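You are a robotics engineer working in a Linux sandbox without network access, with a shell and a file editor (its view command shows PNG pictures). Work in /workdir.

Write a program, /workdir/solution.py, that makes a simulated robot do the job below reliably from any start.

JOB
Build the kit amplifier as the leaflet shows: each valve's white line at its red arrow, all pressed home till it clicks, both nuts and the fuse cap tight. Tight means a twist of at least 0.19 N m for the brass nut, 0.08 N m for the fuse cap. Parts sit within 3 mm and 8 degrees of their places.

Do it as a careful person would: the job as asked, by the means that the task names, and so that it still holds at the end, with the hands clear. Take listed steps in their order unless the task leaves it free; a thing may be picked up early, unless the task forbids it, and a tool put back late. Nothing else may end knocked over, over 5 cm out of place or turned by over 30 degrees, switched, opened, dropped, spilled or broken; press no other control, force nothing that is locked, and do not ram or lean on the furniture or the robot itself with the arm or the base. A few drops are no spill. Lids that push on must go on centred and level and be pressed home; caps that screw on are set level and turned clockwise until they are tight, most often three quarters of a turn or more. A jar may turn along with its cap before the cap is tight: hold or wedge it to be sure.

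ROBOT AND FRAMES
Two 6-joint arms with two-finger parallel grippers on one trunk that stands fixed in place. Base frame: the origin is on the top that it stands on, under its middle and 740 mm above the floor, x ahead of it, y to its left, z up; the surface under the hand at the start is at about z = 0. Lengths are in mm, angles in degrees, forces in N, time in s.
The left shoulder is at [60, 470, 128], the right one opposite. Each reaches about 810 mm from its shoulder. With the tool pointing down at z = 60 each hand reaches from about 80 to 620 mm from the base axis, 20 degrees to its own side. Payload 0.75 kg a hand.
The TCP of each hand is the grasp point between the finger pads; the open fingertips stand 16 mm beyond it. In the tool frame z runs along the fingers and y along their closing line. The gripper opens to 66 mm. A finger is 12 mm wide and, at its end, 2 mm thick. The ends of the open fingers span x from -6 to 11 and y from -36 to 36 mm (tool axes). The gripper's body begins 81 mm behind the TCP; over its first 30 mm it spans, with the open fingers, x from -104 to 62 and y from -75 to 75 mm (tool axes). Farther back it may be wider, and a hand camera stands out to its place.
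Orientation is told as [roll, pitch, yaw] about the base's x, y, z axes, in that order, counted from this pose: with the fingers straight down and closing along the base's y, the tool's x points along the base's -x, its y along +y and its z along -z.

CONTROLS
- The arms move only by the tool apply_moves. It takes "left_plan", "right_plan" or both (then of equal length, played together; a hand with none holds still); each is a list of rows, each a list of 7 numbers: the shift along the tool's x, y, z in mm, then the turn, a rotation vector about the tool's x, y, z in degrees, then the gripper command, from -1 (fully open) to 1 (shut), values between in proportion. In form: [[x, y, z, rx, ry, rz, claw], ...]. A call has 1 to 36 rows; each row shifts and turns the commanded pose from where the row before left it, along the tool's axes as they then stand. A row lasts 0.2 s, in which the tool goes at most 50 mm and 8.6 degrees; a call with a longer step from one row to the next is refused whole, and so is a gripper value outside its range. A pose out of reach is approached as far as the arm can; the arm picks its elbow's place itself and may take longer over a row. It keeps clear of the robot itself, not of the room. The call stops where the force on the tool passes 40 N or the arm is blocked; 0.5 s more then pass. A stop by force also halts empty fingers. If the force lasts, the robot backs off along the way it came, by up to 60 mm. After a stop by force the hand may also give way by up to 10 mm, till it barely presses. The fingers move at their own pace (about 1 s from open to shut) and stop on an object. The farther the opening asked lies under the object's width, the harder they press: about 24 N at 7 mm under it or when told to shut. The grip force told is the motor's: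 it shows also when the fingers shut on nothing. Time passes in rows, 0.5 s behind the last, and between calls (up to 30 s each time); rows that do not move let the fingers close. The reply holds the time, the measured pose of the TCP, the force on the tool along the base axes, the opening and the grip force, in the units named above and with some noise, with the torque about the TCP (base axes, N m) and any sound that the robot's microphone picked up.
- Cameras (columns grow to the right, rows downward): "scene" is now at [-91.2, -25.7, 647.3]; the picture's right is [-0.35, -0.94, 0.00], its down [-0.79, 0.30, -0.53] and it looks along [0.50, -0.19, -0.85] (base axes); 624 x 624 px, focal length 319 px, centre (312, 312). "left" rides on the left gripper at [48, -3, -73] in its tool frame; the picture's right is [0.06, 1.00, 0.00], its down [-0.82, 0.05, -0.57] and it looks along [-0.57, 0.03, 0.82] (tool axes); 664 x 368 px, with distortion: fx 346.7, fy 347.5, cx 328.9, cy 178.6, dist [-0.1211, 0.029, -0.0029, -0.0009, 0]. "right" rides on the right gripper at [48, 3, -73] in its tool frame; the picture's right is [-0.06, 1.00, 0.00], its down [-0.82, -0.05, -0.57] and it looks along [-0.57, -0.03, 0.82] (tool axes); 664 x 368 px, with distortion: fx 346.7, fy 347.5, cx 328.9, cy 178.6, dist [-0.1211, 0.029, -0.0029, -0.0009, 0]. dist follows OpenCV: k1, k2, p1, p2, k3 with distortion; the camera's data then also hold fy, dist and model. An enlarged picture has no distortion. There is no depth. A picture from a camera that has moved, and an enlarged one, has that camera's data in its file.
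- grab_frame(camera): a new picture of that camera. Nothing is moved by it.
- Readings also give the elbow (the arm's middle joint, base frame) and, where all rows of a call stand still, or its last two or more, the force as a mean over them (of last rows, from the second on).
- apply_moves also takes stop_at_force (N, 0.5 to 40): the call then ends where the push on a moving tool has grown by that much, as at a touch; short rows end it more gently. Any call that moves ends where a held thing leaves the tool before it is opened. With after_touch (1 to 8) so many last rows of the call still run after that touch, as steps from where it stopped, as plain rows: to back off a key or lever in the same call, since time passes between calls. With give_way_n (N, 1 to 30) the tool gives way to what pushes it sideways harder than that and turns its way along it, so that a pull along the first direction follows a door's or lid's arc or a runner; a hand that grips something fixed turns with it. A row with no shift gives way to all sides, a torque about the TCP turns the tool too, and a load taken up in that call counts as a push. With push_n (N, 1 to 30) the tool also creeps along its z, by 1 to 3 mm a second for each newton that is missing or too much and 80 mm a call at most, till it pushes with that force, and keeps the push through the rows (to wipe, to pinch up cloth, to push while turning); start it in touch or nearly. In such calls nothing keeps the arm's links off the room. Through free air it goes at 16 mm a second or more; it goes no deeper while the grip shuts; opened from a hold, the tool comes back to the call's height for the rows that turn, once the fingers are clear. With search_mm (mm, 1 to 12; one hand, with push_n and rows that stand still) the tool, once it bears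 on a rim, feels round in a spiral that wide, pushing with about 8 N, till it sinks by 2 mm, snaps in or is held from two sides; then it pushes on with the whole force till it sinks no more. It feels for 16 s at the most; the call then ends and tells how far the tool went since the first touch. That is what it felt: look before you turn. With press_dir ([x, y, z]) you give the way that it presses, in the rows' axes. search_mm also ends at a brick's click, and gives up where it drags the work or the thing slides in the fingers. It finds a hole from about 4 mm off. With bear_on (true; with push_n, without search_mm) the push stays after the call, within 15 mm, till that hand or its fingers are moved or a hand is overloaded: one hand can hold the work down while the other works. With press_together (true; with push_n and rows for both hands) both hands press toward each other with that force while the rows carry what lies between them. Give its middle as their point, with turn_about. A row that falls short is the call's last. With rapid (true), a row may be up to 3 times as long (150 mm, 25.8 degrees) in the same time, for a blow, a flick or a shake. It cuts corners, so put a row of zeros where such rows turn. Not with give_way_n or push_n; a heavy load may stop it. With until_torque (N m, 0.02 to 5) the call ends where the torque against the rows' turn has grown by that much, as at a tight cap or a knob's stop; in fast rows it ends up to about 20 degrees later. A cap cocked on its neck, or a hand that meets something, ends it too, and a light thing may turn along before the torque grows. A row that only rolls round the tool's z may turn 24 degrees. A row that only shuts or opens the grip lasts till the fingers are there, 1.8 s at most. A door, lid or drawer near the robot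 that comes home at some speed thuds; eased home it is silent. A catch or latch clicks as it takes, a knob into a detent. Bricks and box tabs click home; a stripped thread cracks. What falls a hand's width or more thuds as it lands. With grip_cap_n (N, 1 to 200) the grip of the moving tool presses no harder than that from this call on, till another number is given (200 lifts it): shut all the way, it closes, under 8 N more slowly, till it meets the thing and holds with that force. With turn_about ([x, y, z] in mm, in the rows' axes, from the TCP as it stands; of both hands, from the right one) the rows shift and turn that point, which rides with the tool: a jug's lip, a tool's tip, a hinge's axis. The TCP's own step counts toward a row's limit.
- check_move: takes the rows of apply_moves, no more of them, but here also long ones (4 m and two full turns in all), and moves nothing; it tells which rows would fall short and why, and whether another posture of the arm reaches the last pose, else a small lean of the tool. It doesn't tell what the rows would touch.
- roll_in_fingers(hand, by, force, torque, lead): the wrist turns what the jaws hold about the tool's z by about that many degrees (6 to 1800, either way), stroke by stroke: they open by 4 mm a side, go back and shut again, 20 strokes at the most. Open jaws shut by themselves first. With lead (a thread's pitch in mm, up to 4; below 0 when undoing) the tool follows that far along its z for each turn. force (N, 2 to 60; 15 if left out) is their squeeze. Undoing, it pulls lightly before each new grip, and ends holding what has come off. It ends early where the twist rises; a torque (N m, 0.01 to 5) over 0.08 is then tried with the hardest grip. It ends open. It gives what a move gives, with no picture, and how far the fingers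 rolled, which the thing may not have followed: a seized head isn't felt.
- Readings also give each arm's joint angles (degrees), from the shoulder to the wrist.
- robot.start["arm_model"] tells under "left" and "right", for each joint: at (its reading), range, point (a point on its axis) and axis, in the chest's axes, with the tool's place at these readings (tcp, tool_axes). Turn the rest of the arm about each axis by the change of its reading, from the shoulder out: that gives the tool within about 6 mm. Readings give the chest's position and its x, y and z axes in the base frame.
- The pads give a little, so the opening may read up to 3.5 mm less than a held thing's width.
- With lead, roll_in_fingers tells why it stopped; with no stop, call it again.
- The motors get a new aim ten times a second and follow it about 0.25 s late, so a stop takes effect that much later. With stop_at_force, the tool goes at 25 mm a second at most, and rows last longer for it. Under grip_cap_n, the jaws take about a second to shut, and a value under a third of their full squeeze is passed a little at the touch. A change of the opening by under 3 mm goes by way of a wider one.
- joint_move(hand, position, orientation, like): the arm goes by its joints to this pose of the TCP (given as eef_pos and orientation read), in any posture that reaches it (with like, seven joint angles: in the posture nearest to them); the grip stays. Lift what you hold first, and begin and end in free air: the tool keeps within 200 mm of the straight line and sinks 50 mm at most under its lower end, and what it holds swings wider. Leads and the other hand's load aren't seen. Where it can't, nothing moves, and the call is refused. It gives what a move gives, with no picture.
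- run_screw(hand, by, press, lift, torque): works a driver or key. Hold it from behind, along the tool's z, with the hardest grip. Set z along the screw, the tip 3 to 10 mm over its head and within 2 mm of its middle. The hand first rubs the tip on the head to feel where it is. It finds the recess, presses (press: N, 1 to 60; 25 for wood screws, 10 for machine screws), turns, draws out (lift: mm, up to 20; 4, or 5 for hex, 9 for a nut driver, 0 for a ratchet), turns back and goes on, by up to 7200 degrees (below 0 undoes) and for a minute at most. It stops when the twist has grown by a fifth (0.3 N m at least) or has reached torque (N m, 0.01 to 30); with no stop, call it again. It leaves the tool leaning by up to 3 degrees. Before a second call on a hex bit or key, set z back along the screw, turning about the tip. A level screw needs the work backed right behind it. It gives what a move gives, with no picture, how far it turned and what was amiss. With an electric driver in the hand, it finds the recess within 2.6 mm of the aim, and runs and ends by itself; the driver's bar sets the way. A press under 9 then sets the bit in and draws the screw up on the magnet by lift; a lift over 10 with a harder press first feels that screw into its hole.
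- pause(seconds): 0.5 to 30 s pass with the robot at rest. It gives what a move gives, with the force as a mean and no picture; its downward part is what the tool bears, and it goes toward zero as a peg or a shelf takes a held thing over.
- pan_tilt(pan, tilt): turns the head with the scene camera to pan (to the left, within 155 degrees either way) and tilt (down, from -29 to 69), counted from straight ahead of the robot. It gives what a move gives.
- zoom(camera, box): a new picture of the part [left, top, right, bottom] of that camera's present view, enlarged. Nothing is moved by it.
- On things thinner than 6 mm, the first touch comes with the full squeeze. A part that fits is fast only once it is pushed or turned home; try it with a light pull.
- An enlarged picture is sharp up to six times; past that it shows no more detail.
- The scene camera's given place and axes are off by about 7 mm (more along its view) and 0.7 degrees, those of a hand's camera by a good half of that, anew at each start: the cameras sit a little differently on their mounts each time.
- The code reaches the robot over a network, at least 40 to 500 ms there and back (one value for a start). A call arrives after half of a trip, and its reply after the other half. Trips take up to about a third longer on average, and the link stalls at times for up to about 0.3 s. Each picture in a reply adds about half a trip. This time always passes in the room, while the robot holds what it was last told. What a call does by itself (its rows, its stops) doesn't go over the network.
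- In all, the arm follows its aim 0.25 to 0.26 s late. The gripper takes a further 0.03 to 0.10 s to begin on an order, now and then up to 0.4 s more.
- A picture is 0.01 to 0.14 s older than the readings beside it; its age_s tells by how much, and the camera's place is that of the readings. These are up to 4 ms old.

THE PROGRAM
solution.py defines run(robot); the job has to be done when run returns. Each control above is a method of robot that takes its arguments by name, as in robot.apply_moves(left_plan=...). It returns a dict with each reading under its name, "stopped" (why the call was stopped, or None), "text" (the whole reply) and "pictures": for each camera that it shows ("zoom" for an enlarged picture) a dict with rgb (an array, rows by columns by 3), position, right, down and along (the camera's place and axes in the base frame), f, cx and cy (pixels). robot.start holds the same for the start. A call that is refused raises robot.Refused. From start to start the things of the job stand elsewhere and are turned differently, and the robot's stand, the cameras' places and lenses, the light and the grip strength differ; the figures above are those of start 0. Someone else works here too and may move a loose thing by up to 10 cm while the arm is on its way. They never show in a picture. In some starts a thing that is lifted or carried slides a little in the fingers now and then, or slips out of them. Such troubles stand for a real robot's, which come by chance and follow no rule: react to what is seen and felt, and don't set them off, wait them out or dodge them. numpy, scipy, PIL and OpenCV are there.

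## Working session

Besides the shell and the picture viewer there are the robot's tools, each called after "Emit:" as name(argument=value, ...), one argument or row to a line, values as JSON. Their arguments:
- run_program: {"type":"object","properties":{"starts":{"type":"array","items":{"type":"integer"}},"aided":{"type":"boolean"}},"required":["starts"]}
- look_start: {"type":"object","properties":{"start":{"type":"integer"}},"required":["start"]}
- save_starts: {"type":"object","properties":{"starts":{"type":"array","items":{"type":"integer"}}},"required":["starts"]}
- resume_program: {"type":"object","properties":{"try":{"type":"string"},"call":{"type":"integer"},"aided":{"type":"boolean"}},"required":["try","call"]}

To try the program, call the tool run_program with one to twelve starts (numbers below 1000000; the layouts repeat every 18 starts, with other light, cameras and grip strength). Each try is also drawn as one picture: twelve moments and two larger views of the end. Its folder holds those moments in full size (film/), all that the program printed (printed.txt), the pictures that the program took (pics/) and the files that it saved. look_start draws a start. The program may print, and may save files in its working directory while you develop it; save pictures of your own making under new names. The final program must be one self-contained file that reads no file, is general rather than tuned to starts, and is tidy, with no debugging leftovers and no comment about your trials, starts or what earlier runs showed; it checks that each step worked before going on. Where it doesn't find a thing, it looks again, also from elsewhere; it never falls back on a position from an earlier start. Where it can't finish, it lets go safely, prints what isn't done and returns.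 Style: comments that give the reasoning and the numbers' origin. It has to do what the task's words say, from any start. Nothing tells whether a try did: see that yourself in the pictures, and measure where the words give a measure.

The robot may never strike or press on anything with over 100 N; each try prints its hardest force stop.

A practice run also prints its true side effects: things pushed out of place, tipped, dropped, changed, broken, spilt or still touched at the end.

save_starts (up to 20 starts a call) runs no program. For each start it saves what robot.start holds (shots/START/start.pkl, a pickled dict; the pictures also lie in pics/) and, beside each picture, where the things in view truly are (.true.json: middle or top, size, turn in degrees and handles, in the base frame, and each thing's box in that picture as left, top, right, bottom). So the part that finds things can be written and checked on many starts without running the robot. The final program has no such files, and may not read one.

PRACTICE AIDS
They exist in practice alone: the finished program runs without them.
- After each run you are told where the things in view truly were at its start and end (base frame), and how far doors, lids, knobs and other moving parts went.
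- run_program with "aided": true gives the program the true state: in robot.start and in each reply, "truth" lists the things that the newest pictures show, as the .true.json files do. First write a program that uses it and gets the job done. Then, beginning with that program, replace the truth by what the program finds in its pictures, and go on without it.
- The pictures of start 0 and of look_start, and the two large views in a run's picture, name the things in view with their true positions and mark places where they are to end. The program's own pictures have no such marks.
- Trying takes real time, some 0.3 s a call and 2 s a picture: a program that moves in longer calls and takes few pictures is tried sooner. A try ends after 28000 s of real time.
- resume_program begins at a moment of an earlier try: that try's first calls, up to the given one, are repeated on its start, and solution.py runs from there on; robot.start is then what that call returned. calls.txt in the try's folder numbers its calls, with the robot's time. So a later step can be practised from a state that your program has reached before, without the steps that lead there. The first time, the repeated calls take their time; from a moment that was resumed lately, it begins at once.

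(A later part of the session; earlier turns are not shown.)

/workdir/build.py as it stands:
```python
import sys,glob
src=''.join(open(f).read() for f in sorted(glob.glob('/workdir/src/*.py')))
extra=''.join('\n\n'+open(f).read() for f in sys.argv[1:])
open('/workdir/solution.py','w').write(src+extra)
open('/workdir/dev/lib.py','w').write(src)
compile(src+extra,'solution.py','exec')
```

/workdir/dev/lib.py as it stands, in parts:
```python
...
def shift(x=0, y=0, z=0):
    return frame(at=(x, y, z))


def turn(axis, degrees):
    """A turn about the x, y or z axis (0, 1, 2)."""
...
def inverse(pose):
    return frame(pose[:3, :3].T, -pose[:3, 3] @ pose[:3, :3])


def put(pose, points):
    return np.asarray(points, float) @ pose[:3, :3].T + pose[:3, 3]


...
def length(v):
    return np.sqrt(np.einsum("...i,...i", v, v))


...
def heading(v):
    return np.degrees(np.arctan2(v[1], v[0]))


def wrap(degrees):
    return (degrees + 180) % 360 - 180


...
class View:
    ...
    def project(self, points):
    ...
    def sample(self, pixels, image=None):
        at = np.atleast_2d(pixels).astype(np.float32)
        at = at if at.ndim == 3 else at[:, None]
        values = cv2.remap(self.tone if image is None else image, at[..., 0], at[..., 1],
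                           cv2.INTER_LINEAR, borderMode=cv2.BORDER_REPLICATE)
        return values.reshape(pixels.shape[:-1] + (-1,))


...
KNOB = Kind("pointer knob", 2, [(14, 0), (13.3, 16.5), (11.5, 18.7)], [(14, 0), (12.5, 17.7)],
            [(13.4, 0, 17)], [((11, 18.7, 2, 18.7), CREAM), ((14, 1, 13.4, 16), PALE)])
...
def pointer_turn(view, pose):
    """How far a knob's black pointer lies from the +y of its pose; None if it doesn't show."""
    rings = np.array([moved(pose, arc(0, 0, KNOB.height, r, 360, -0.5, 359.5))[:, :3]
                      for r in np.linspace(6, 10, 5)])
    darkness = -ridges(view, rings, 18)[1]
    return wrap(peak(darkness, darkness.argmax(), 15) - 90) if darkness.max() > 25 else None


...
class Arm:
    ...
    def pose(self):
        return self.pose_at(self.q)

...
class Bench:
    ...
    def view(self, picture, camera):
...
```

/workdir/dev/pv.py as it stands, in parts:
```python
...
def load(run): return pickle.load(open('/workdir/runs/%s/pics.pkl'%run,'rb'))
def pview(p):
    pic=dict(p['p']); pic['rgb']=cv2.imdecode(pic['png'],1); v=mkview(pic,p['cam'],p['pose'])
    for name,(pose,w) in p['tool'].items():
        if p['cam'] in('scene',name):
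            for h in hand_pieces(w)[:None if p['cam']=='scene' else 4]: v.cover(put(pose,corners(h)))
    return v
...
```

```bash
cd /workdir; rm -rf tmp/src_c16; cp -r src tmp/src_c16; cat dev/hooks.py; cat tmp/st.py; ls runs | tail -20; ls runs/031_start191 | head -30
```

```text
import pickle, time, traceback, sys, os, inspect
np.set_printoptions(precision=1, suppress=True, linewidth=220)
START=int(os.getcwd().split('start')[-1]) if 'start' in os.path.basename(os.getcwd()) else -1
LOG=open('log.txt','w')
def log(*a): print('%6.1f'%SPY.t,'#%d'%SPY.n,*a,file=LOG,flush=True)
TN={TRANSFORMER:'output transformer',CAPACITOR:'plug-in capacitor'}
class Spy:
    """dev only: logs every call"""
    def __init__(s, robot):
        s._r=robot; s.start=robot.start; s.Refused=robot.Refused; s.log=[]; s.n=0; s.truth=robot.start.get('truth') or []; s.t=0; s.pics=[]; s.bench=None
    def __getattr__(s, name):
        def call(**kw):
            try: r=getattr(s._r,name)(**kw)
            except s.Refused as e: log('REFUSED',name,str(e)[:200]); raise
            s.n+=1; s.t=r.get('t',s.t)
            if r.get('pictures'): s.truth=r.get('truth') or []
            s.log.append(dict(n=s.n,name=name,kw=kw,by=[f.f_code.co_name for f in frames()][:7],r={k:v for k,v in r.items() if k not in('pictures','truth','text')}))
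            extra=[l.split('; the commanded')[0] for l in r['text'].split('\n') if not l.startswith(('t:','left_','right_','chest','head pan','left joints','right joints','taken')) and 'it has an f' not in l and l.strip()]
            extra=[l for l in extra if not l.startswith('stops so far')]
            if extra and name not in('grab_frame','zoom') and 'every row' not in extra[0]: log('      [%s]'%name,' | '.join(extra))
            return r
        return call
def frames():
    f=sys._getframe(2)
    while f: yield f; f=f.f_back
def true_of(kind,near):
    c=[t for t in SPY.truth if t['name']==TN.get(kind,kind.name)]
    t=min(c,key=lambda t:length(np.array(t['centre'])-near),default=None)
    return t if t and length(np.array(t['centre'])-near)<120 else None
def world():
    """true frame -> my frame, by the chassis"""
    c=[t for t in SPY.truth if 'chassis' in t['name']]
    if c: SPY.W=SPY.bench.chassis@inverse(shift(*c[0]['centre'][:2])@turn(2,c[0]['yaw']))
    return getattr(SPY,'W',np.eye(4))
def vs_truth(kind,pose):
    W=world(); c=put(pose,kind.middle); t=true_of(kind,put(inverse(W),c))
    if not t: return 'no truth'
    return 'true-mine %s yaw %.0f tilt %s z %s'%(put(W,t['centre'])-c,wrap(t['yaw']+heading(W[:,0])-heading(pose[:,0])),t.get('tilt'),t.get('foot_top_z'))
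def hook(cls,name,before=None,after=None):
    f=getattr(cls,name)
    def g(self,*a,**k):
        x=before(self,*a,**k) if before else None
        r=f(self,*a,**k)
        if after: after(self,r,x,*a,**k)
        return r
    g.__code__=g.__code__.replace(co_name='_'); setattr(cls,name,g)
def keep_view(b,v,x,pic,cam):
    by=[f.f_code.co_name for f in frames() if f.f_code.co_name not in('_','look','close_look')]
    SPY.pics.append(dict(n=SPY.n,t=SPY.t,p={**{k:q for k,q in pic.items() if k!='rgb'},'png':cv2.imencode('.webp',pic['rgb'],[cv2.IMWRITE_WEBP_QUALITY,95])[1]},cam=cam,pose=v.pose,tag=by[0],by=by[:4],chassis=b.chassis,tool={a.name:(a.pose,a.width) for a in b.arms},truth=SPY.truth,
        parts=[(KINDS.index(p.kind),p.pose,p in b.mounted) for p in b.parts()]))
hook(Bench,'view',after=keep_view)
def looked(h,r,x,part,pose,spread,reach,camera=None):
    v,seen=r; p=SPY.pics[-1]; p.update(kind=KINDS.index(part.kind),guess=pose,spread=spread,seen=seen.pose,score=seen.score)
    d=untwist(inverse(h.arm.pose)@seen.pose@shift(*part.kind.middle))[:3]-untwist(inverse(h.arm.pose)@pose@shift(*part.kind.middle))[:3]
    log('   look',p['tag'],'%.2f'%seen.score,'moved(tool)',d,'turn %.1f'%angle(pose[:3,2],seen.pose[:3,2]),'w',h.arm.width,vs_truth(part.kind,seen.pose))
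hook(Handler,'close_look',after=looked)
hook(Bench,'fit_chassis',before=lambda b,*a,**k:b.chassis,after=lambda b,f,x,v,*a,**k:log('   chassis',v.camera,'sup %.2f hits %d'%(f.support,f.hits),untwist(inverse(x)@f.pose),'' if f.sound else 'UNSOUND',a,k.get('learn','')))
hook(Handler,'pick',before=lambda h,p,g,o:log('PICK',p.kind.name,h.arm.name,'at',p.centre,'lean %.0f'%lean(p.pose),'tilt %.0f'%angle(g[:3,2],-EZ),'open',o,'score %.2f'%p.score))
hook(Handler,'set_down',before=lambda h,p:(log('SET DOWN',p[:3,3]),h.arm.load)[1],after=lambda h,r,p,pose:h.close_look(p,p.pose,ENLARGED*np.array([6,6,.5,.2,.2,.1]),8) if EXTRA else None)
def mounted(h,r,p,place):
    if not r: return log('   SWUNG')
    h.bench.parts(); log('   mounted',vs_truth(p.kind,p.pose),'likeness %.2f'%likeness([LASTVIEW[0]],p.kind,p.pose,h.bench.solids(p)))
LASTVIEW=[None]; hook(Bench,'look',after=lambda b,v,x,*a,**k:LASTVIEW.__setitem__(0,v))
hook(Handler,'mount',before=lambda h,pl:(log('MOUNT',pl.kind.name,pl.seat[:2,3]),h.arm.load)[1],after=mounted)
SEAT=[None]
def state(a,tag):
    r=a.reply; n=a.name
    log('    ',tag,untwist(inverse(SEAT[0])@a.pose@a.hold) if a.load and SEAT[0] is not None else '','F',r.get(n+'_mean force',r[n+'_wrist_force']),r[n+'_moment'],'w',a.width,'' if a.synced else 'unsynced')
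hook(Handler,'insert',before=lambda h,s,pl,m:SEAT.__setitem__(0,s),after=lambda h,r,x,s,pl,m:(log('   inserted',r,h.arm.sounds[-3:],'tool lean %.0f'%angle(h.arm.pose[:3,2],-EZ)),SEAT.__setitem__(0,None)))
DIP=[None]
def settled(a,r,x,goal,within,point=(0,0,0),way=EZ):
    m=put(a.pose,point)-put(goal,point); DIP[0]=m-way*m[2]/way[2]
hook(Arm,'settle',after=settled)
hook(Arm,'dip',before=lambda a,*x,**k:SPY.n,after=lambda a,r,n,*x,**k:state(a,'dip(%d) %.1f miss %s'%(SPY.n-n,r,DIP[0][:2])))
hook(Arm,'follow',after=lambda a,r,x,*p,**k:state(a,'wring') if 'wring' in [f.f_code.co_name for f in frames()][:3] else None)
hook(Arm,'nudge_down',after=lambda a,r,x,d:state(a,'nudge %.1f'%d))
hook(Handler,'check_hold',before=lambda h:h.arm.hold,after=lambda h,r,x:log('   hold',untwist(h.arm.hold@inverse(x)),vs_truth(h.arm.load.kind,h.held)) if h.arm.hold is not x else None)
hook(Handler,'lower',after=lambda h,r,x,p,ht,st:state(h.arm,'lower %.0f'%ht))
hook(Arm,'press',after=lambda a,r,x,f,*aa,**k:state(a,'press %d %s'%(f,k or '')))
hook(Handler,'find_line',after=lambda h,r,x:log('   line',h.arm.load.marked))
_agreed=agreed_line
def agreed_line(c):
    r=_agreed(c); log('     contrast max %.0f at %d ->'%(np.nanmax(c[-1]),np.nanargmax(c[-1])) if np.isfinite(c[-1]).any() else 'nan',r); return r
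hook(Handler,'press_home',before=lambda h,p,g:log('PRESS HOME',p.kind.name,h.arm.name),after=lambda h,r,x,p,g:log('   pressed %.1f'%r,h.arm.sounds[-3:]))
WINDS=[]
hook(Arm,'wind',after=lambda a,r,x,c:WINDS.append(r))
def stroked(h,r,x,p,g,span,tq):
    log('    stroke from %d gone %d aim %.2f'%(p.turned,r[0],tq),'w %.1f->%.1f'%(x[1],h.arm.width),'g',h.arm.reply[h.arm.name+'_gripper_force'],'drift',(h.arm.pose@inverse(g)-x[0])[:3,3],' '.join('%d'%round(100*w) for w in WINDS)); WINDS.clear()
hook(Handler,'stroke',before=lambda h,p,g,*a:(h.arm.pose@inverse(g),h.arm.width),after=stroked)
hook(Arm,'permits',after=lambda a,r,x,*p:None if r and len(p)==2 else log('    permits',r,'r %.0f z %.0f lean %.0f'%(length((p[-2][:3,3]-a.shoulder)[:2]),p[-2][2,3],angle(p[-2][:3,2],-EZ))))
hook(Handler,'tighten',before=lambda h,p,g,s,o:log('TIGHTEN',p.kind.name,h.arm.name,'span',s,'open',o,'tilt %.0f'%angle(g[:3,2],-EZ)),after=lambda h,r,x,p,*a:(h.bench.parts(),h.bench.look(h.arm.name),log('   tightened',vs_truth(p.kind,p.pose))) if EXTRA else None)
hook(Bench,'survey',before=lambda b:log('SURVEY'),after=lambda b,r,x:log('   missing',[k.name for k in b.missing()],'racks',len(b.racks),'leaflets',len(b.leaflets),'fallen',[p.kind.name for p in b.loose if not p.upright],'min score %.2f'%min([p.score for p in b.loose]+[1])))
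hook(Bench,'search',before=lambda b,k:log('SEARCH',k.name))
hook(Job,'recover',before=lambda j,s:log('RECOVER'))
def snapshot():
    b=SPY.bench
    if b is None or b.mosaic is None: return
    st=dict(x=b.calibration.x,anchor=b.calibration.anchor,wall=b.wall,racks=[(RACKS.index(r),p) for r,p in b.racks],leaflets=b.leaflets,
        parts=[(KINDS.index(p.kind),p.pose,p in b.mounted,p.marked) for p in b.parts()],arms=[(a.q,a.width,a.hold,b.parts().index(a.load) if a.load in b.parts() else None) for a in b.arms])
    pickle.dump(st,open('state%d.pkl'%SPY.n,'wb'))
def _tr(self,*a):
    snapshot()
    log('TROUBLE',*a,[f.f_code.co_name for f in frames() if f.f_code.co_name!='_'][:5])
Trouble.__init__=_tr
hook(Bench,'__init__',after=lambda b,r,x,robot:setattr(SPY,'bench',b))
EXTRA=False; ONLY={}
_steps=steps
def steps():
    return [s for i,s in enumerate(_steps()) if i in ONLY.get(START,range(99))]
_run=run
def run(robot):
    global SPY
    SPY=Spy(robot); T=time.time(); C=time.process_time()
    try: _run(SPY)
    except Exception: traceback.print_exc(file=sys.stdout); traceback.print_exc(file=LOG)
    try:
        b=SPY.bench; b.look('scene',put(b.chassis,rectangle(-150,150,-95,95,80,30)[:,:3]),30)
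        for p in b.mounted: log('END',p.kind.name,vs_truth(p.kind,b.chassis@p.seat))
    except Exception: traceback.print_exc(file=LOG)
    pickle.dump(SPY.log,open('calls.pkl','wb')); pickle.dump(SPY.pics,open('pics.pkl','wb')); import resource; print('real %.0f cpu %.0f sim %.0f calls %d began %s rss %d'%(time.time()-T,time.process_time()-C,SPY.t,SPY.n,time.strftime('%H:%M',time.gmtime(T)),resource.getrusage(resource.RUSAGE_SELF).ru_maxrss//1024))
_adv=Job.advance
def noisy(job,step):
    try: return _adv(job,step)
    except (ArithmeticError,LookupError,TypeError,ValueError): traceback.print_exc(file=sys.stdout); traceback.print_exc(file=LOG); raise
Job.advance=noisy
"""bench from a stateN.pkl"""
import sys; sys.path[:0]=['/workdir/dev','/workdir/tmp']
from p1 import *
from pv import load,pview,render
def from_state(run,n):
    st=pickle.load(open('/workdir/runs/%s/state%d.pkl'%(run,n),'rb')); lay=int(run.split('start')[1])%18
    b=mkbench(18+lay); b.calibration.x=st['x']; b.calibration.anchor=st['anchor']; b.wall=st['wall']; b.racks=[(RACKS[i],p) for i,p in st['racks']]; b.leaflets=st['leaflets']
    b.loose,b.mounted,allp=[],[],[]
    for k,pose,m,marked in st['parts']:
        p=Part(KINDS[k],pose); p.marked=marked; allp.append(p)
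        if m: p.seat=inverse(b.chassis)@pose; b.mounted.append(p)
        else: b.loose.append(p)
    for a,(q,w,hold,i) in zip(b.arms,st['arms']): a.q,a.width,a.hold,a.load=q,w,hold,None if i is None else allp[i]
    return b
027_start171
027_start173
028_start155
029_start155
030_start119
030_start137
030_start144
030_start150
030_start155
030_start160
030_start171
030_start173
031_start137
031_start174
031_start177
031_start182
031_start183
031_start185
031_start188
031_start191
calls.pkl
calls.txt
film
film.png
log.txt
pics
pics.pkl
printed.txt
solution.py
state1008.pkl
state1027.pkl
state1074.pkl
state1117.pkl
state1164.pkl
state789.pkl
state802.pkl
state851.pkl
state854.pkl
state899.pkl
state946.pkl
state966.pkl
```

```bash
cd /workdir; for r in runs/031_start183 runs/031_start174; do grep -n -i "knob" $r/log.txt | cut -c1-260; done; cat src/35_parts.py
```

```text
493:1937.5 #1158 PICK pointer knob left at [445.1 117.3   9.3] lean 0 tilt 0 open 45.0 score 0.81
495:1951.2 #1161 PICK pointer knob left at [444.1 116.5   9.3] lean 0 tilt 0 open 45.0 score 0.81
497:1964.7 #1171 MOUNT pointer knob [-30. -66.]
508:1982.6 #1184 PICK pointer knob left at [382.9 196.6   9.4] lean 0 tilt 0 open 45.0 score 0.87
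510:1989.9 #1186 PICK pointer knob left at [380.8 196.8   9.3] lean 0 tilt 12 open 45.0 score 0.87
512:2003.6 #1195 MOUNT pointer knob [ 30. -66.]
540:2030.6 #1211 END pointer knob true-mine [ -0.4 -60.    0.7] yaw -6 tilt 0 z [53.0, 72.0]
541:2030.6 #1211 END pointer knob true-mine [0.  0.  0.6] yaw -6 tilt 0 z [53.0, 72.0]
477:1899.9 #1173 PICK pointer knob right at [143.2  87.9   9.4] lean 0 tilt 0 open 45.0 score 0.90
479:1911.8 #1176 PICK pointer knob right at [145.8  87.1   9.3] lean 0 tilt 12 open 45.0 score 0.90
481:1927.5 #1186 MOUNT pointer knob [-30. -66.]
500:1985.9 #1219 PICK pointer knob left at [402.1 256.4   9.4] lean 0 tilt 0 open 45.0 score 0.92
502:1994.9 #1222 PICK pointer knob left at [402.7 256.    9.4] lean 0 tilt 12 open 45.0 score 0.92
504:2008.0 #1231 MOUNT pointer knob [ 30. -66.]
534:2049.3 #1257 END pointer knob true-mine [-59.7  -2.2   0.6] yaw 2 tilt 0 z [53.0, 72.0]
535:2049.3 #1257 END pointer knob true-mine [0.3 0.1 0.7] yaw 2 tilt 0 z [53.0, 72.0]


# ---------------------------------------------------------------------------------------------
# The parts. Each is round about its z axis, which runs from its foot to its top. A valve's white
# line faces its -y and a knob's pointer its +y, so that when seated they have the chassis's axes.
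# ---------------------------------------------------------------------------------------------

class Kind:
    """What a kind of part looks like.

    profile: (radius, height) from the foot up. rings: the circles that show as edges.
    opaque: drums (radius, foot, top) that hide what is behind them.
    paints: bands (radius, height, radius, height) with their colour.
    dome: the profile of the mirror inside a valve's top.
    """

    def __init__(self, name, count, profile, rings, opaque, paints, dome=()):
        self.name, self.count, self.paints = name, count, paints
        self.profile = np.array(profile, float)
        self.radius, self.height = self.profile.max(0)
        self.middle, self.outlines = self.height / 2 * EZ, {}
        spacing = np.clip(self.height / 30, 1.5, 2.5)
        self.opaque = [Solid(shift(z=foot + 0.2), top - foot - 0.4, r - 0.4)
                       for r, foot, top in opaque]
        self.rings = np.vstack([arc(0, 0, z, r, int(6.3 * r / spacing) + 2) for r, z in rings])
        sides, bends = [], []
        for line in filter(len, (profile, dome)):
            line = np.array([(0, line[0][1]), *line, (0, line[-1][1])], float)
            ways = unit(np.diff(line, axis=0))
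            sides += [stroke((*a, 0), (*b, 0), int(length(b - a) / spacing + 0.7))[:, [0, 1, 3, 4]]
                      for a, b in zip(line, line[1:]) if b[1] > a[1]]
            for (r, z), below, above in zip(line[1:], ways, ways[1:]):
                if (r, z) not in rings and below[0] * above[1] > below[1] * above[0]:
                    rows = arc(0, 0, z, r, int(6.3 * r / spacing) + 2)
                    normals = [way[1] * unit(rows[:, :3] * (1, 1, 0)) - way[0] * EZ
                               for way in (below, above)]
                    bends.append(np.hstack([rows, *normals]))
        self.sides, self.bends = np.vstack(sides), np.vstack(bends + [np.zeros((0, 12))])
        self.points = np.vstack([arc(0, 0, z, np.interp(z, *self.profile.T[::-1]), 12)[:, :3]
                                 for z in np.linspace(0, self.height, int(self.height / 7) + 2)])

    def outline(self, eye):
        """The edges seen from a point in the part's frame. Those from 2 degrees and a tenth of
        the distance away are as good, and the part is round, so each is worked out only once."""
        way = eye - self.middle
        key = round(heading((length(way[:2]), way[2])) / 2), round(10 * np.log(length(way)))
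        if key not in self.outlines:
            self.outlines[key] = self.edges_from(
                self.middle + put(turn(1, -2 * key[0]), np.exp(key[1] / 10) * EX))
        return moved(turn(2, heading(way)), self.outlines[key])

    def edges_from(self, eye):
        sight = eye - self.bends[:, :3]
        grazed = (sight * self.bends[:, 6:9]).sum(1) * (sight * self.bends[:, 9:]).sum(1) < 0
        edges = [self.rings, self.bends[grazed, :6]]
        # A side is seen edge-on where its normal stands square to the line of sight.
        r, z, outward, upward = self.sides.T
        cosine = (r + outward / upward * (eye[2] - z)) / max(length(eye[:2]), 1e-6)
        for sign in (-1, 1):
            a = np.arctan2(eye[1], eye[0]) + sign * np.arccos(np.clip(cosine, -1, 1))
            c, s = np.cos(a), np.sin(a)
            edges.append(np.stack([r * c, r * s, z, outward * c, outward * s, upward], 1)
                         [abs(cosine) < 0.97])
        edges = np.vstack(edges)
        # Foreshortened edges keep a fitting share of their samples, spread by the golden ratio.
        share = length(np.cross(edges[:, 3:], unit(eye - edges[:, :3])))
        return unhidden(edges[np.arange(len(edges)) * 0.618 % 1 < share], eye, self.opaque)

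    def solid(self, pose):
        return Solid(pose, self.height, self.radius)

    def painted(self, eye):
        """For each paint, points of it that face the eye."""
        for (r0, z0, r1, z1), colour in self.paints:
            points = np.vstack([arc(0, 0, z0 + k * (z1 - z0), r0 + k * (r1 - r0), 24)[:, :3]
                                for k in (0.2, 0.5, 0.8)])
            normals = unit(points * (1, 1, 0)) * (z1 - z0) - EZ * (r1 - r0)
            # Seen at a slant, bare metal mirrors what is round it.
            facing = (unit(normals) * unit(eye - points)).sum(1) > (0.45 if colour is COPPER else 0.2)
            yield unhidden(points[facing], eye, self.opaque), colour


# A colour is a range of log(red / green), log(blue / green) and log(brightness), wide enough for
# sun and shade and for the cameras' colour casts.
DARK = (-0.35, 0.4), (-0.5, 0.3), (0, 4.2)
SLATE = (-0.2, 0.1), (-0.1, 0.18), (3.2, 4.8)
WHITE = (-0.18, 0.16), (-0.18, 0.12), (4.3, 6)
CREAM = (-0.13, 0.12), (-0.24, 0.02), (4.85, 6)
PALE = (-0.18, 0.3), (-0.45, 0.12), (4.2, 6)
GOLD = (-0.05, 0.33), (-1.15, -0.6), (3.8, 5.6)
COPPER = (0.45, 1.05), (-1.3, -0.45), (2.8, 4.8)
RED = (0.8, 2), (-0.55, 0.3), (2.8, 4.8)
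BRICK = (0.45, 2), (-0.4, 0.3), (2.8, 4.8)
BLUE = (-0.8, 0.1), (0.25, 0.8), (3.3, 5.1)
WOOD = (0.05, 0.32), (-0.5, -0.1), (4, 5.4)
PLAIN = SLATE, CREAM, GOLD, BLUE

TRANSFORMER = Kind("transformer", 2, [(27.5, 0), (27.5, 41.5), (25.5, 44)],
                   [(27.5, 0), (27.5, 7.8), (27.5, 14), (26.5, 43), (3.3, 44)], [(27.5, 0, 42)],
                   [((27.5, 16, 27.5, 40), DARK), ((24, 44, 6, 44), SLATE)])
NUT = Kind("brass nut", 2, [(7.8, 0), (7.8, 4), (12.5, 4), (12.5, 13)],
           [(12.5, 4), (12.5, 13), (3, 13)], [(12.5, 4, 13)], [((11.5, 13, 4, 13), GOLD), ((8.5, 4, 11.5, 4), GOLD)])
CAPACITOR = Kind("capacitor", 2, [(8, 0), (8, 8), (14, 8), (14, 58)],
                 [(14, 8), (14, 13.2), (14, 16.4), (14, 58), (11.5, 58)], [(14, 8, 58)],
                 [((14, 20, 14, 55), BLUE), ((10, 58, 1, 58), WHITE)])
RECTIFIER = Kind("rectifier valve", 1,
                 [(9.3, 0), (9.3, 10), (16, 10), (16, 28.5), (13.5, 28.5), (18.3, 63), (13, 82),
                  (12.7, 94), (10, 98), (3, 102)],
                 [(16, 10), (16, 28.5), (11.6, 38), (11.6, 81.5), (11, 92.5)],
                 [(16, 10, 28.5), (6, 38, 81), (11.6, 81, 82), (11, 92.5, 95.5), (8, 95, 98)],
                 [((16, 12, 16, 27), BRICK)],
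                 [(11, 92.5), (9.8, 96), (3.5, 99)])
POWER_VALVE = Kind("power valve", 2,
                   [(9.3, 0), (9.3, 10), (16, 10), (16, 28.3), (14.6, 28.3), (14.6, 83), (12.5, 90),
                    (4, 95)],
                   [(16, 10), (16, 28.3), (11.9, 37), (11.9, 76.3), (11.2, 85.5)],
                   [(16, 10, 28.3), (6, 37, 76), (11.9, 75.8, 76.8), (11.2, 85.5, 88), (8, 88, 91)],
                   [((16, 12, 16, 27), DARK)],
                   [(11.2, 85.5), (9, 89.5), (3, 92)])
SMALL_VALVE = Kind("small valve", 2,
                   [(5.6, 0), (5.6, 7), (10.3, 7), (10.4, 49), (7.5, 54.5), (2, 57)],
                   [(10.3, 7), (10.2, 12), (8.4, 18), (8.4, 44.7), (8.2, 46.8)],
                   [(10.2, 7, 12), (4.5, 18, 44), (8.4, 44.2, 45.2), (8.2, 46.8, 50), (6, 50, 52.5)],
                   [((10.2, 7.5, 10.2, 11.5), DARK)],
                   [(8.2, 46.8), (7.4, 50.5), (2, 53.7)])
SHIELD = Kind("valve shield", 2, [(14.1, 0), (14.1, 48)],
              [(14.1, 0), (14.1, 10.5), (14.1, 37.7), (14.1, 48), (12, 48)], [(14.1, 0, 48)],
              [((14.1, 12, 14.1, 47), COPPER), ((14.1, 48, 12, 48), COPPER), ((11, 48, 6, 48), COPPER)])
FUSE = Kind("fuse", 1, [(3.1, 0), (3.1, 32)], [(3.1, 26.3), (3.1, 32), (3.1, 5.5), (3.1, 0)], [(3.1, 0, 32)],
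            [((3, 15, 3, 26), WHITE)])
FUSE_CAP = Kind("fuse cap", 1, [(10.8, 0), (10.5, 30)], [(10.8, 0), (10.5, 30)], [(10.5, 0, 30)],
                [((10.8, 3, 10.5, 27), DARK), ((9.5, 30, 1, 30), SLATE)])
JEWEL = Kind("lamp lens", 1, [(9, 0), (9, 11), (4, 17)], [(9, 0), (9, 11)], [(9, 0, 11), (6, 11, 14)],
             [((8.5, 11.5, 4, 17), RED), ((9, 1, 9, 10), RED)])
KNOB = Kind("pointer knob", 2, [(14, 0), (13.3, 16.5), (11.5, 18.7)], [(14, 0), (12.5, 17.7)],
            [(13.4, 0, 17)], [((11, 18.7, 2, 18.7), CREAM), ((14, 1, 13.4, 16), PALE)])
KINDS = [TRANSFORMER, NUT, CAPACITOR, RECTIFIER, SMALL_VALVE, SHIELD, POWER_VALVE, FUSE, FUSE_CAP,
         JEWEL, KNOB]
FLAT_TOPPED = TRANSFORMER, NUT, CAPACITOR, FUSE_CAP, KNOB
```

```bash
cd /workdir; sed -n 493,524p runs/031_start183/log.txt | cut -c1-200; cat dev/pv.py; grep -h "END pointer" runs/02[3-9]*/log.txt runs/03*/log.txt | awk '{print $(NF-6)}' | tr '\n' ' '
```

```text
1937.5 #1158 PICK pointer knob left at [445.1 117.3   9.3] lean 0 tilt 0 open 45.0 score 0.81
1951.2 #1161    look locate 0.79 moved(tool) [-1.3  0.2  0. ] turn 0.0 w 44.6 true-mine [-60.8  80.    0.5] yaw -158 tilt 0 z [0.0, 19.0]
1951.2 #1161 PICK pointer knob left at [444.1 116.5   9.3] lean 0 tilt 0 open 45.0 score 0.81
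1953.3 #1163    look locate 0.79 moved(tool) [-0.5 -0.3 -0. ] turn 0.0 w 44.6 true-mine [-60.2  79.9   0.5] yaw -77 tilt 0 z [0.0, 19.0]
1964.7 #1171 MOUNT pointer knob [-30. -66.]
1969.2 #1173    look check_hold 0.67 moved(tool) [0.8 0.4 0.1] turn 1.4 w 27.1 no truth
1969.2 #1173    hold [ 0.5  0.2  0.1 -0.6  1.3  2.8] no truth
1969.2 #1174    chassis left sup 0.73 hits 47 [ 1.8  0.1  0.9 -0.  -0.  -0.2]  (False,) False
1977.5 #1179      dip(5) -4.5 miss [-0.2 -0.4] [-0.4 -1.1  6.8 -0.5  0.8  0.2] F [-0.9, 4.2, -2.2] [-0.08, -0.09, 0.0] w 27.1 
1979.6 #1180       [apply_moves] heard: snap
1979.6 #1180      lower -2 [-0.2 -1.   0.1 -0.  -0.4  0. ] F [-2.1, 5.0, -1.8] [-0.29, -0.06, 0.04] w 27.1 
1979.6 #1180    inserted True ['snap', 'snap', 'snap'] tool lean 1
1982.6 #1183    chassis left sup 0.76 hits 55 [ 2.  -0.2  0.4  0.  -0.1 -0.1]  () 
1982.6 #1184    look confirm 0.74 moved(tool) [-0.5 -0.4 -0.1] turn 0.8 w 44.9 no truth
1982.6 #1184    mounted no truth likeness 0.73
1982.6 #1184 PICK pointer knob left at [382.9 196.6   9.4] lean 0 tilt 0 open 45.0 score 0.87
1989.9 #1186    look locate 0.80 moved(tool) [ 1.5 -1.5  0. ] turn 0.0 w 44.9 true-mine [ 2.4 -1.9  0.5] yaw -158 tilt 0 z [0.0, 19.0]
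1989.9 #1186 PICK pointer knob left at [380.8 196.8   9.3] lean 0 tilt 12 open 45.0 score 0.87
1993.7 #1188    look locate 0.74 moved(tool) [-0.4 -0.   0.1] turn 0.0 w 44.9 true-mine [ 2.6 -1.6  0.5] yaw 1 tilt 0 z [0.0, 19.0]
2003.6 #1195 MOUNT pointer knob [ 30. -66.]
2009.0 #1197    look check_hold 0.60 moved(tool) [-0.3  0.3 -0.1] turn 0.7 w 26.9 true-mine [ 0.3 -1.2 -2.1] yaw -2 tilt 0 z [71.0, 90.0]
2009.0 #1197    hold [-0.4  0.1 -0.1 -1.2  0.4 -3.2] true-mine [ 0.3 -1.2 -2.1] yaw -5 tilt 0 z [71.0, 90.0]
2009.0 #1198    chassis left sup 0.78 hits 44 [-1.   0.7  0.9  0.  -0.1  0.1]  (False,) False
2017.7 #1203      dip(5) -0.2 miss [0.2 0.5] [-0.7 -1.  11.1 -0.3  0.7  0.1] F [-2.4, 2.3, -0.1] [-0.11, -0.01, 0.02] w 26.9 
2019.5 #1204      nudge 4.3 [-0.5 -1.2  3.6 -0.5  1.1  0.1] F [-1.8, 3.0, -3.2] [-0.26, -0.04, 0.03] w 26.9 
2021.4 #1205       [apply_moves] heard: snap
2021.4 #1205      lower -2 [-0.3 -1.3  1.6  0.1 -0.2 -0.2] F [-0.8, -0.8, 0.8] [0.11, 0.05, 0.04] w 26.9 
2021.4 #1205    inserted True ['snap', 'snap', 'snap'] tool lean 13
2024.6 #1208    chassis left sup 0.88 hits 64 [-0.9  0.8  0.3  0.   0.   0. ]  () 
2024.6 #1209    look confirm 0.69 moved(tool) [-0.3  0.3 -0.5] turn 0.7 w 45.2 true-mine [-0.4 -0.   0.1] yaw -6 tilt 0 z [53.0, 72.0]
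2024.6 #1209    mounted true-mine [0.  0.  0.6] yaw -6 tilt 0 z [53.0, 72.0] likeness 0.66
2030.6 #1211 END transformer true-mine [ 1. -0. -0.] yaw -78 tilt 0 z [50.0, 94.0]
"""pv.py RUN n n n : montage of logged pictures with the fits drawn"""
import sys; sys.path[:0]=['/workdir/dev']
from data import *
def load(run): return pickle.load(open('/workdir/runs/%s/pics.pkl'%run,'rb'))
def pview(p):
    pic=dict(p['p']); pic['rgb']=cv2.imdecode(pic['png'],1); v=mkview(pic,p['cam'],p['pose'])
    for name,(pose,w) in p['tool'].items():
        if p['cam'] in('scene',name):
            for h in hand_pieces(w)[:None if p['cam']=='scene' else 4]: v.cover(put(pose,corners(h)))
    return v
def render(p,dots=True):
    v=pview(p); img=v.rgb.copy()
    if dots:
        cs,_=cv2.findContours(v.covered,cv2.RETR_LIST,cv2.CHAIN_APPROX_SIMPLE); cv2.drawContours(img,cs,-1,(0,120,255),1)
        if 'seen' in p:
            k=KINDS[p['kind']]
            for pose,col in((p['guess'],(255,0,255)),(p['seen'],(0,255,0))):
                px,_=in_picture(v,moved(pose,k.outline(put(inverse(pose),v.eye))))
                for q in px[v.shows(px,0)]: cv2.circle(img,tuple(map(int,q.round())),1,col,-1)
        else: img=draw(v,moved(p['chassis'],chassis_outline(put(inverse(p['chassis']),v.eye))),img)
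    cv2.putText(img,'%d %s'%(p['n'],p['tag']),(5,15),0,.5,(255,255,0),1); return img
if __name__=='__main__':
    P=load(sys.argv[1]); dots=not os.environ.get('RAW'); ims=[render([p for p in P if p['n']==int(n)][-1],dots) for n in sys.argv[2:]]
    mont(ims,'/workdir/tmp/v.png',min(len(ims),int(os.environ.get('COLS',2))),float(os.environ.get('SC',1)))
2472.8 2472.8 yaw yaw yaw yaw yaw yaw yaw yaw yaw yaw yaw yaw yaw yaw yaw yaw 1763.0 1763.0 yaw yaw yaw yaw yaw yaw yaw yaw yaw yaw yaw yaw 3038.1 3038.1 yaw yaw yaw yaw yaw yaw 1806.7 yaw yaw yaw yaw yaw yaw yaw yaw yaw 331.7 331.7 269.6 269.6 yaw yaw yaw yaw yaw yaw yaw yaw yaw yaw yaw yaw 
```

```bash
cd /workdir; python3 build.py >/dev/null; python3 dev/pv.py 031_start183 1188 1197 1209 1173; grep -h "END pointer" runs/02[3-9]*/log.txt runs/03*/log.txt | grep -o "yaw -\?[0-9]*" | tr '\n' ' '
```

```text
yaw -1 yaw -1 yaw -5 yaw -5 yaw 3 yaw 3 yaw 2 yaw 2 yaw -5 yaw -5 yaw 3 yaw 3 yaw -1 yaw -1 yaw -1 yaw -1 yaw 3 yaw 3 yaw -1 yaw -1 yaw -2 yaw -2 yaw -6 yaw -6 yaw -4 yaw -4 yaw -3 yaw -3 yaw -1 yaw -1 yaw -1 yaw -1 yaw -3 yaw -3 yaw 2 yaw 2 yaw -1 yaw -1 yaw -1 yaw -1 yaw -5 yaw 3 yaw 3 yaw 2 yaw 2 yaw 0 yaw 0 yaw 1 yaw 1 yaw -6 yaw -6 yaw -2 yaw -2 yaw 2 yaw 2 
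```

View /workdir/tmp/v.png

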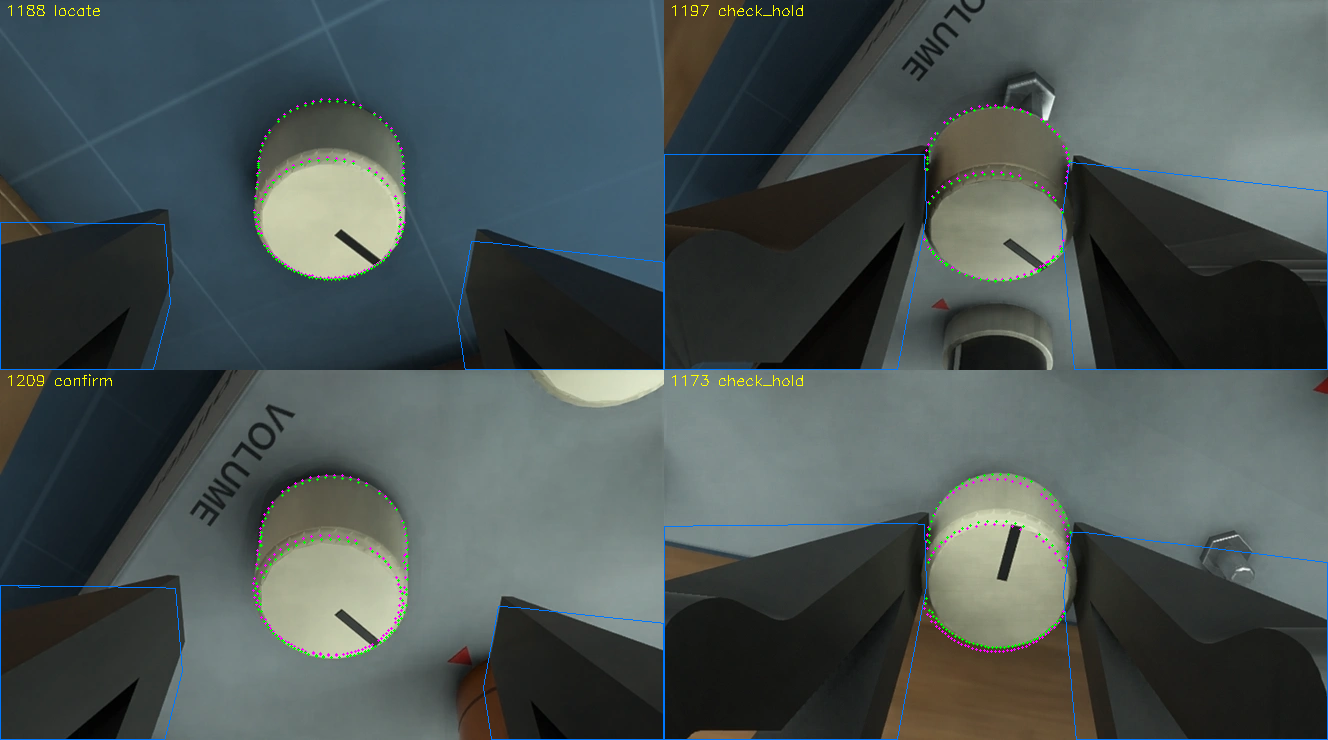

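```bash
cd /workdir; cat > tmp/k1.py <<'E'
import sys,glob; sys.path[:0]=['/workdir/dev','/workdir/tmp']
from pv import *
def bar_turn(view,pose):
    rough=pointer_turn(view,pose)
    if rough is None: return None
    across,along=np.meshgrid(np.linspace(-2.5,2.5,51),np.linspace(3.5,10,14))
    tone=view.sample(view.project(put(pose@turn(2,rough),np.stack([across,along,0*along+KNOB.height],-1)))).min(-1)
    dark=np.clip((np.median(tone)-tone)/(np.median(tone)-tone.min())-0.3,0,0.4)+1e-9
    mid=(dark*across).sum(1)/dark.sum(1)
    return rough-np.degrees(np.arctan(np.polyfit(along[:,0],mid,1)[0]))
rows=[]
for run in sorted(glob.glob('/workdir/runs/02[4-9]*/pics.pkl')+glob.glob('/workdir/runs/03*/pics.pkl')):
    name=run.split('/')[-2]
    for p in load(name):
        if p.get('kind')==10 and p['score']>.35 and p['cam']!='scene':
            c=[t for t in p['truth'] if 'chassis' in t['name']]
            if c: W=p['chassis']@inverse(shift(*c[0]['centre'][:2])@turn(2,c[0]['yaw']))
            ts=[t for t in p['truth'] if t['name']=='pointer knob' and length(np.array(t['centre'])-put(p['seen'],KNOB.middle))<15]
            v=pview(p); a,b=pointer_turn(v,p['seen']),bar_turn(v,p['seen'])
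            if a is None: print(name,p['n'],p['tag'],'none'); continue
            e=wrap(ts[0]['yaw']+heading(W[:,0])-heading(p['seen'][:,0])) if ts else np.nan
            rows.append((p['tag'],wrap(e-a),wrap(e-b),wrap(a-b),name,p['n']))
        else:
            c=[t for t in p['truth'] if 'chassis' in t['name']]
            if c: W=p['chassis']@inverse(shift(*c[0]['centre'][:2])@turn(2,c[0]['yaw']))
for tag in('locate','check_hold','confirm'):
    r=np.array([x[1:4] for x in rows if x[0]==tag],float)
    print(tag,len(r),'rms',np.sqrt(np.nanmean(r**2,0)),'max',np.nanmax(abs(r),0),'mean',np.nanmean(r,0))
print([x for x in rows if abs(x[2])>2.5 or abs(x[3])>7])
E
python3 tmp/k1.py
```

```text
027_start171 57 locate none
027_start171 59 locate none
027_start171 72 check_hold none
027_start171 76 check_hold none
027_start171 255 locate none
027_start171 266 check_hold none
027_start171 268 check_hold none
locate 123 rms [2.1 0.5 2.3] max [4.4 1.1 7.5] mean [-0.   0.2  0.4]
check_hold 65 rms [3.3 0.5 3.8] max [ 8.7  1.1 10.6] mean [-1.9  0.2  1.8]
confirm 48 rms [1.8 0.5 1.7] max [4.4 1.3 4.7] mean [-0.9  0.3  0.9]
[('check_hold', np.float64(nan), np.float64(nan), np.float64(9.326345853687712), '025_start133', 1126), ('check_hold', np.float64(nan), np.float64(nan), np.float64(-8.106784456802075), '026_start146', 1468), ('check_hold', np.float64(-8.662855098377975), np.float64(-0.33984631320316794), np.float64(8.323008785174807), '027_start144', 126), ('locate', np.float64(nan), np.float64(nan), np.float64(7.485713050305208), '027_start171', 180), ('check_hold', np.float64(nan), np.float64(nan), np.float64(-10.649275313767362), '027_start171', 233)]
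```

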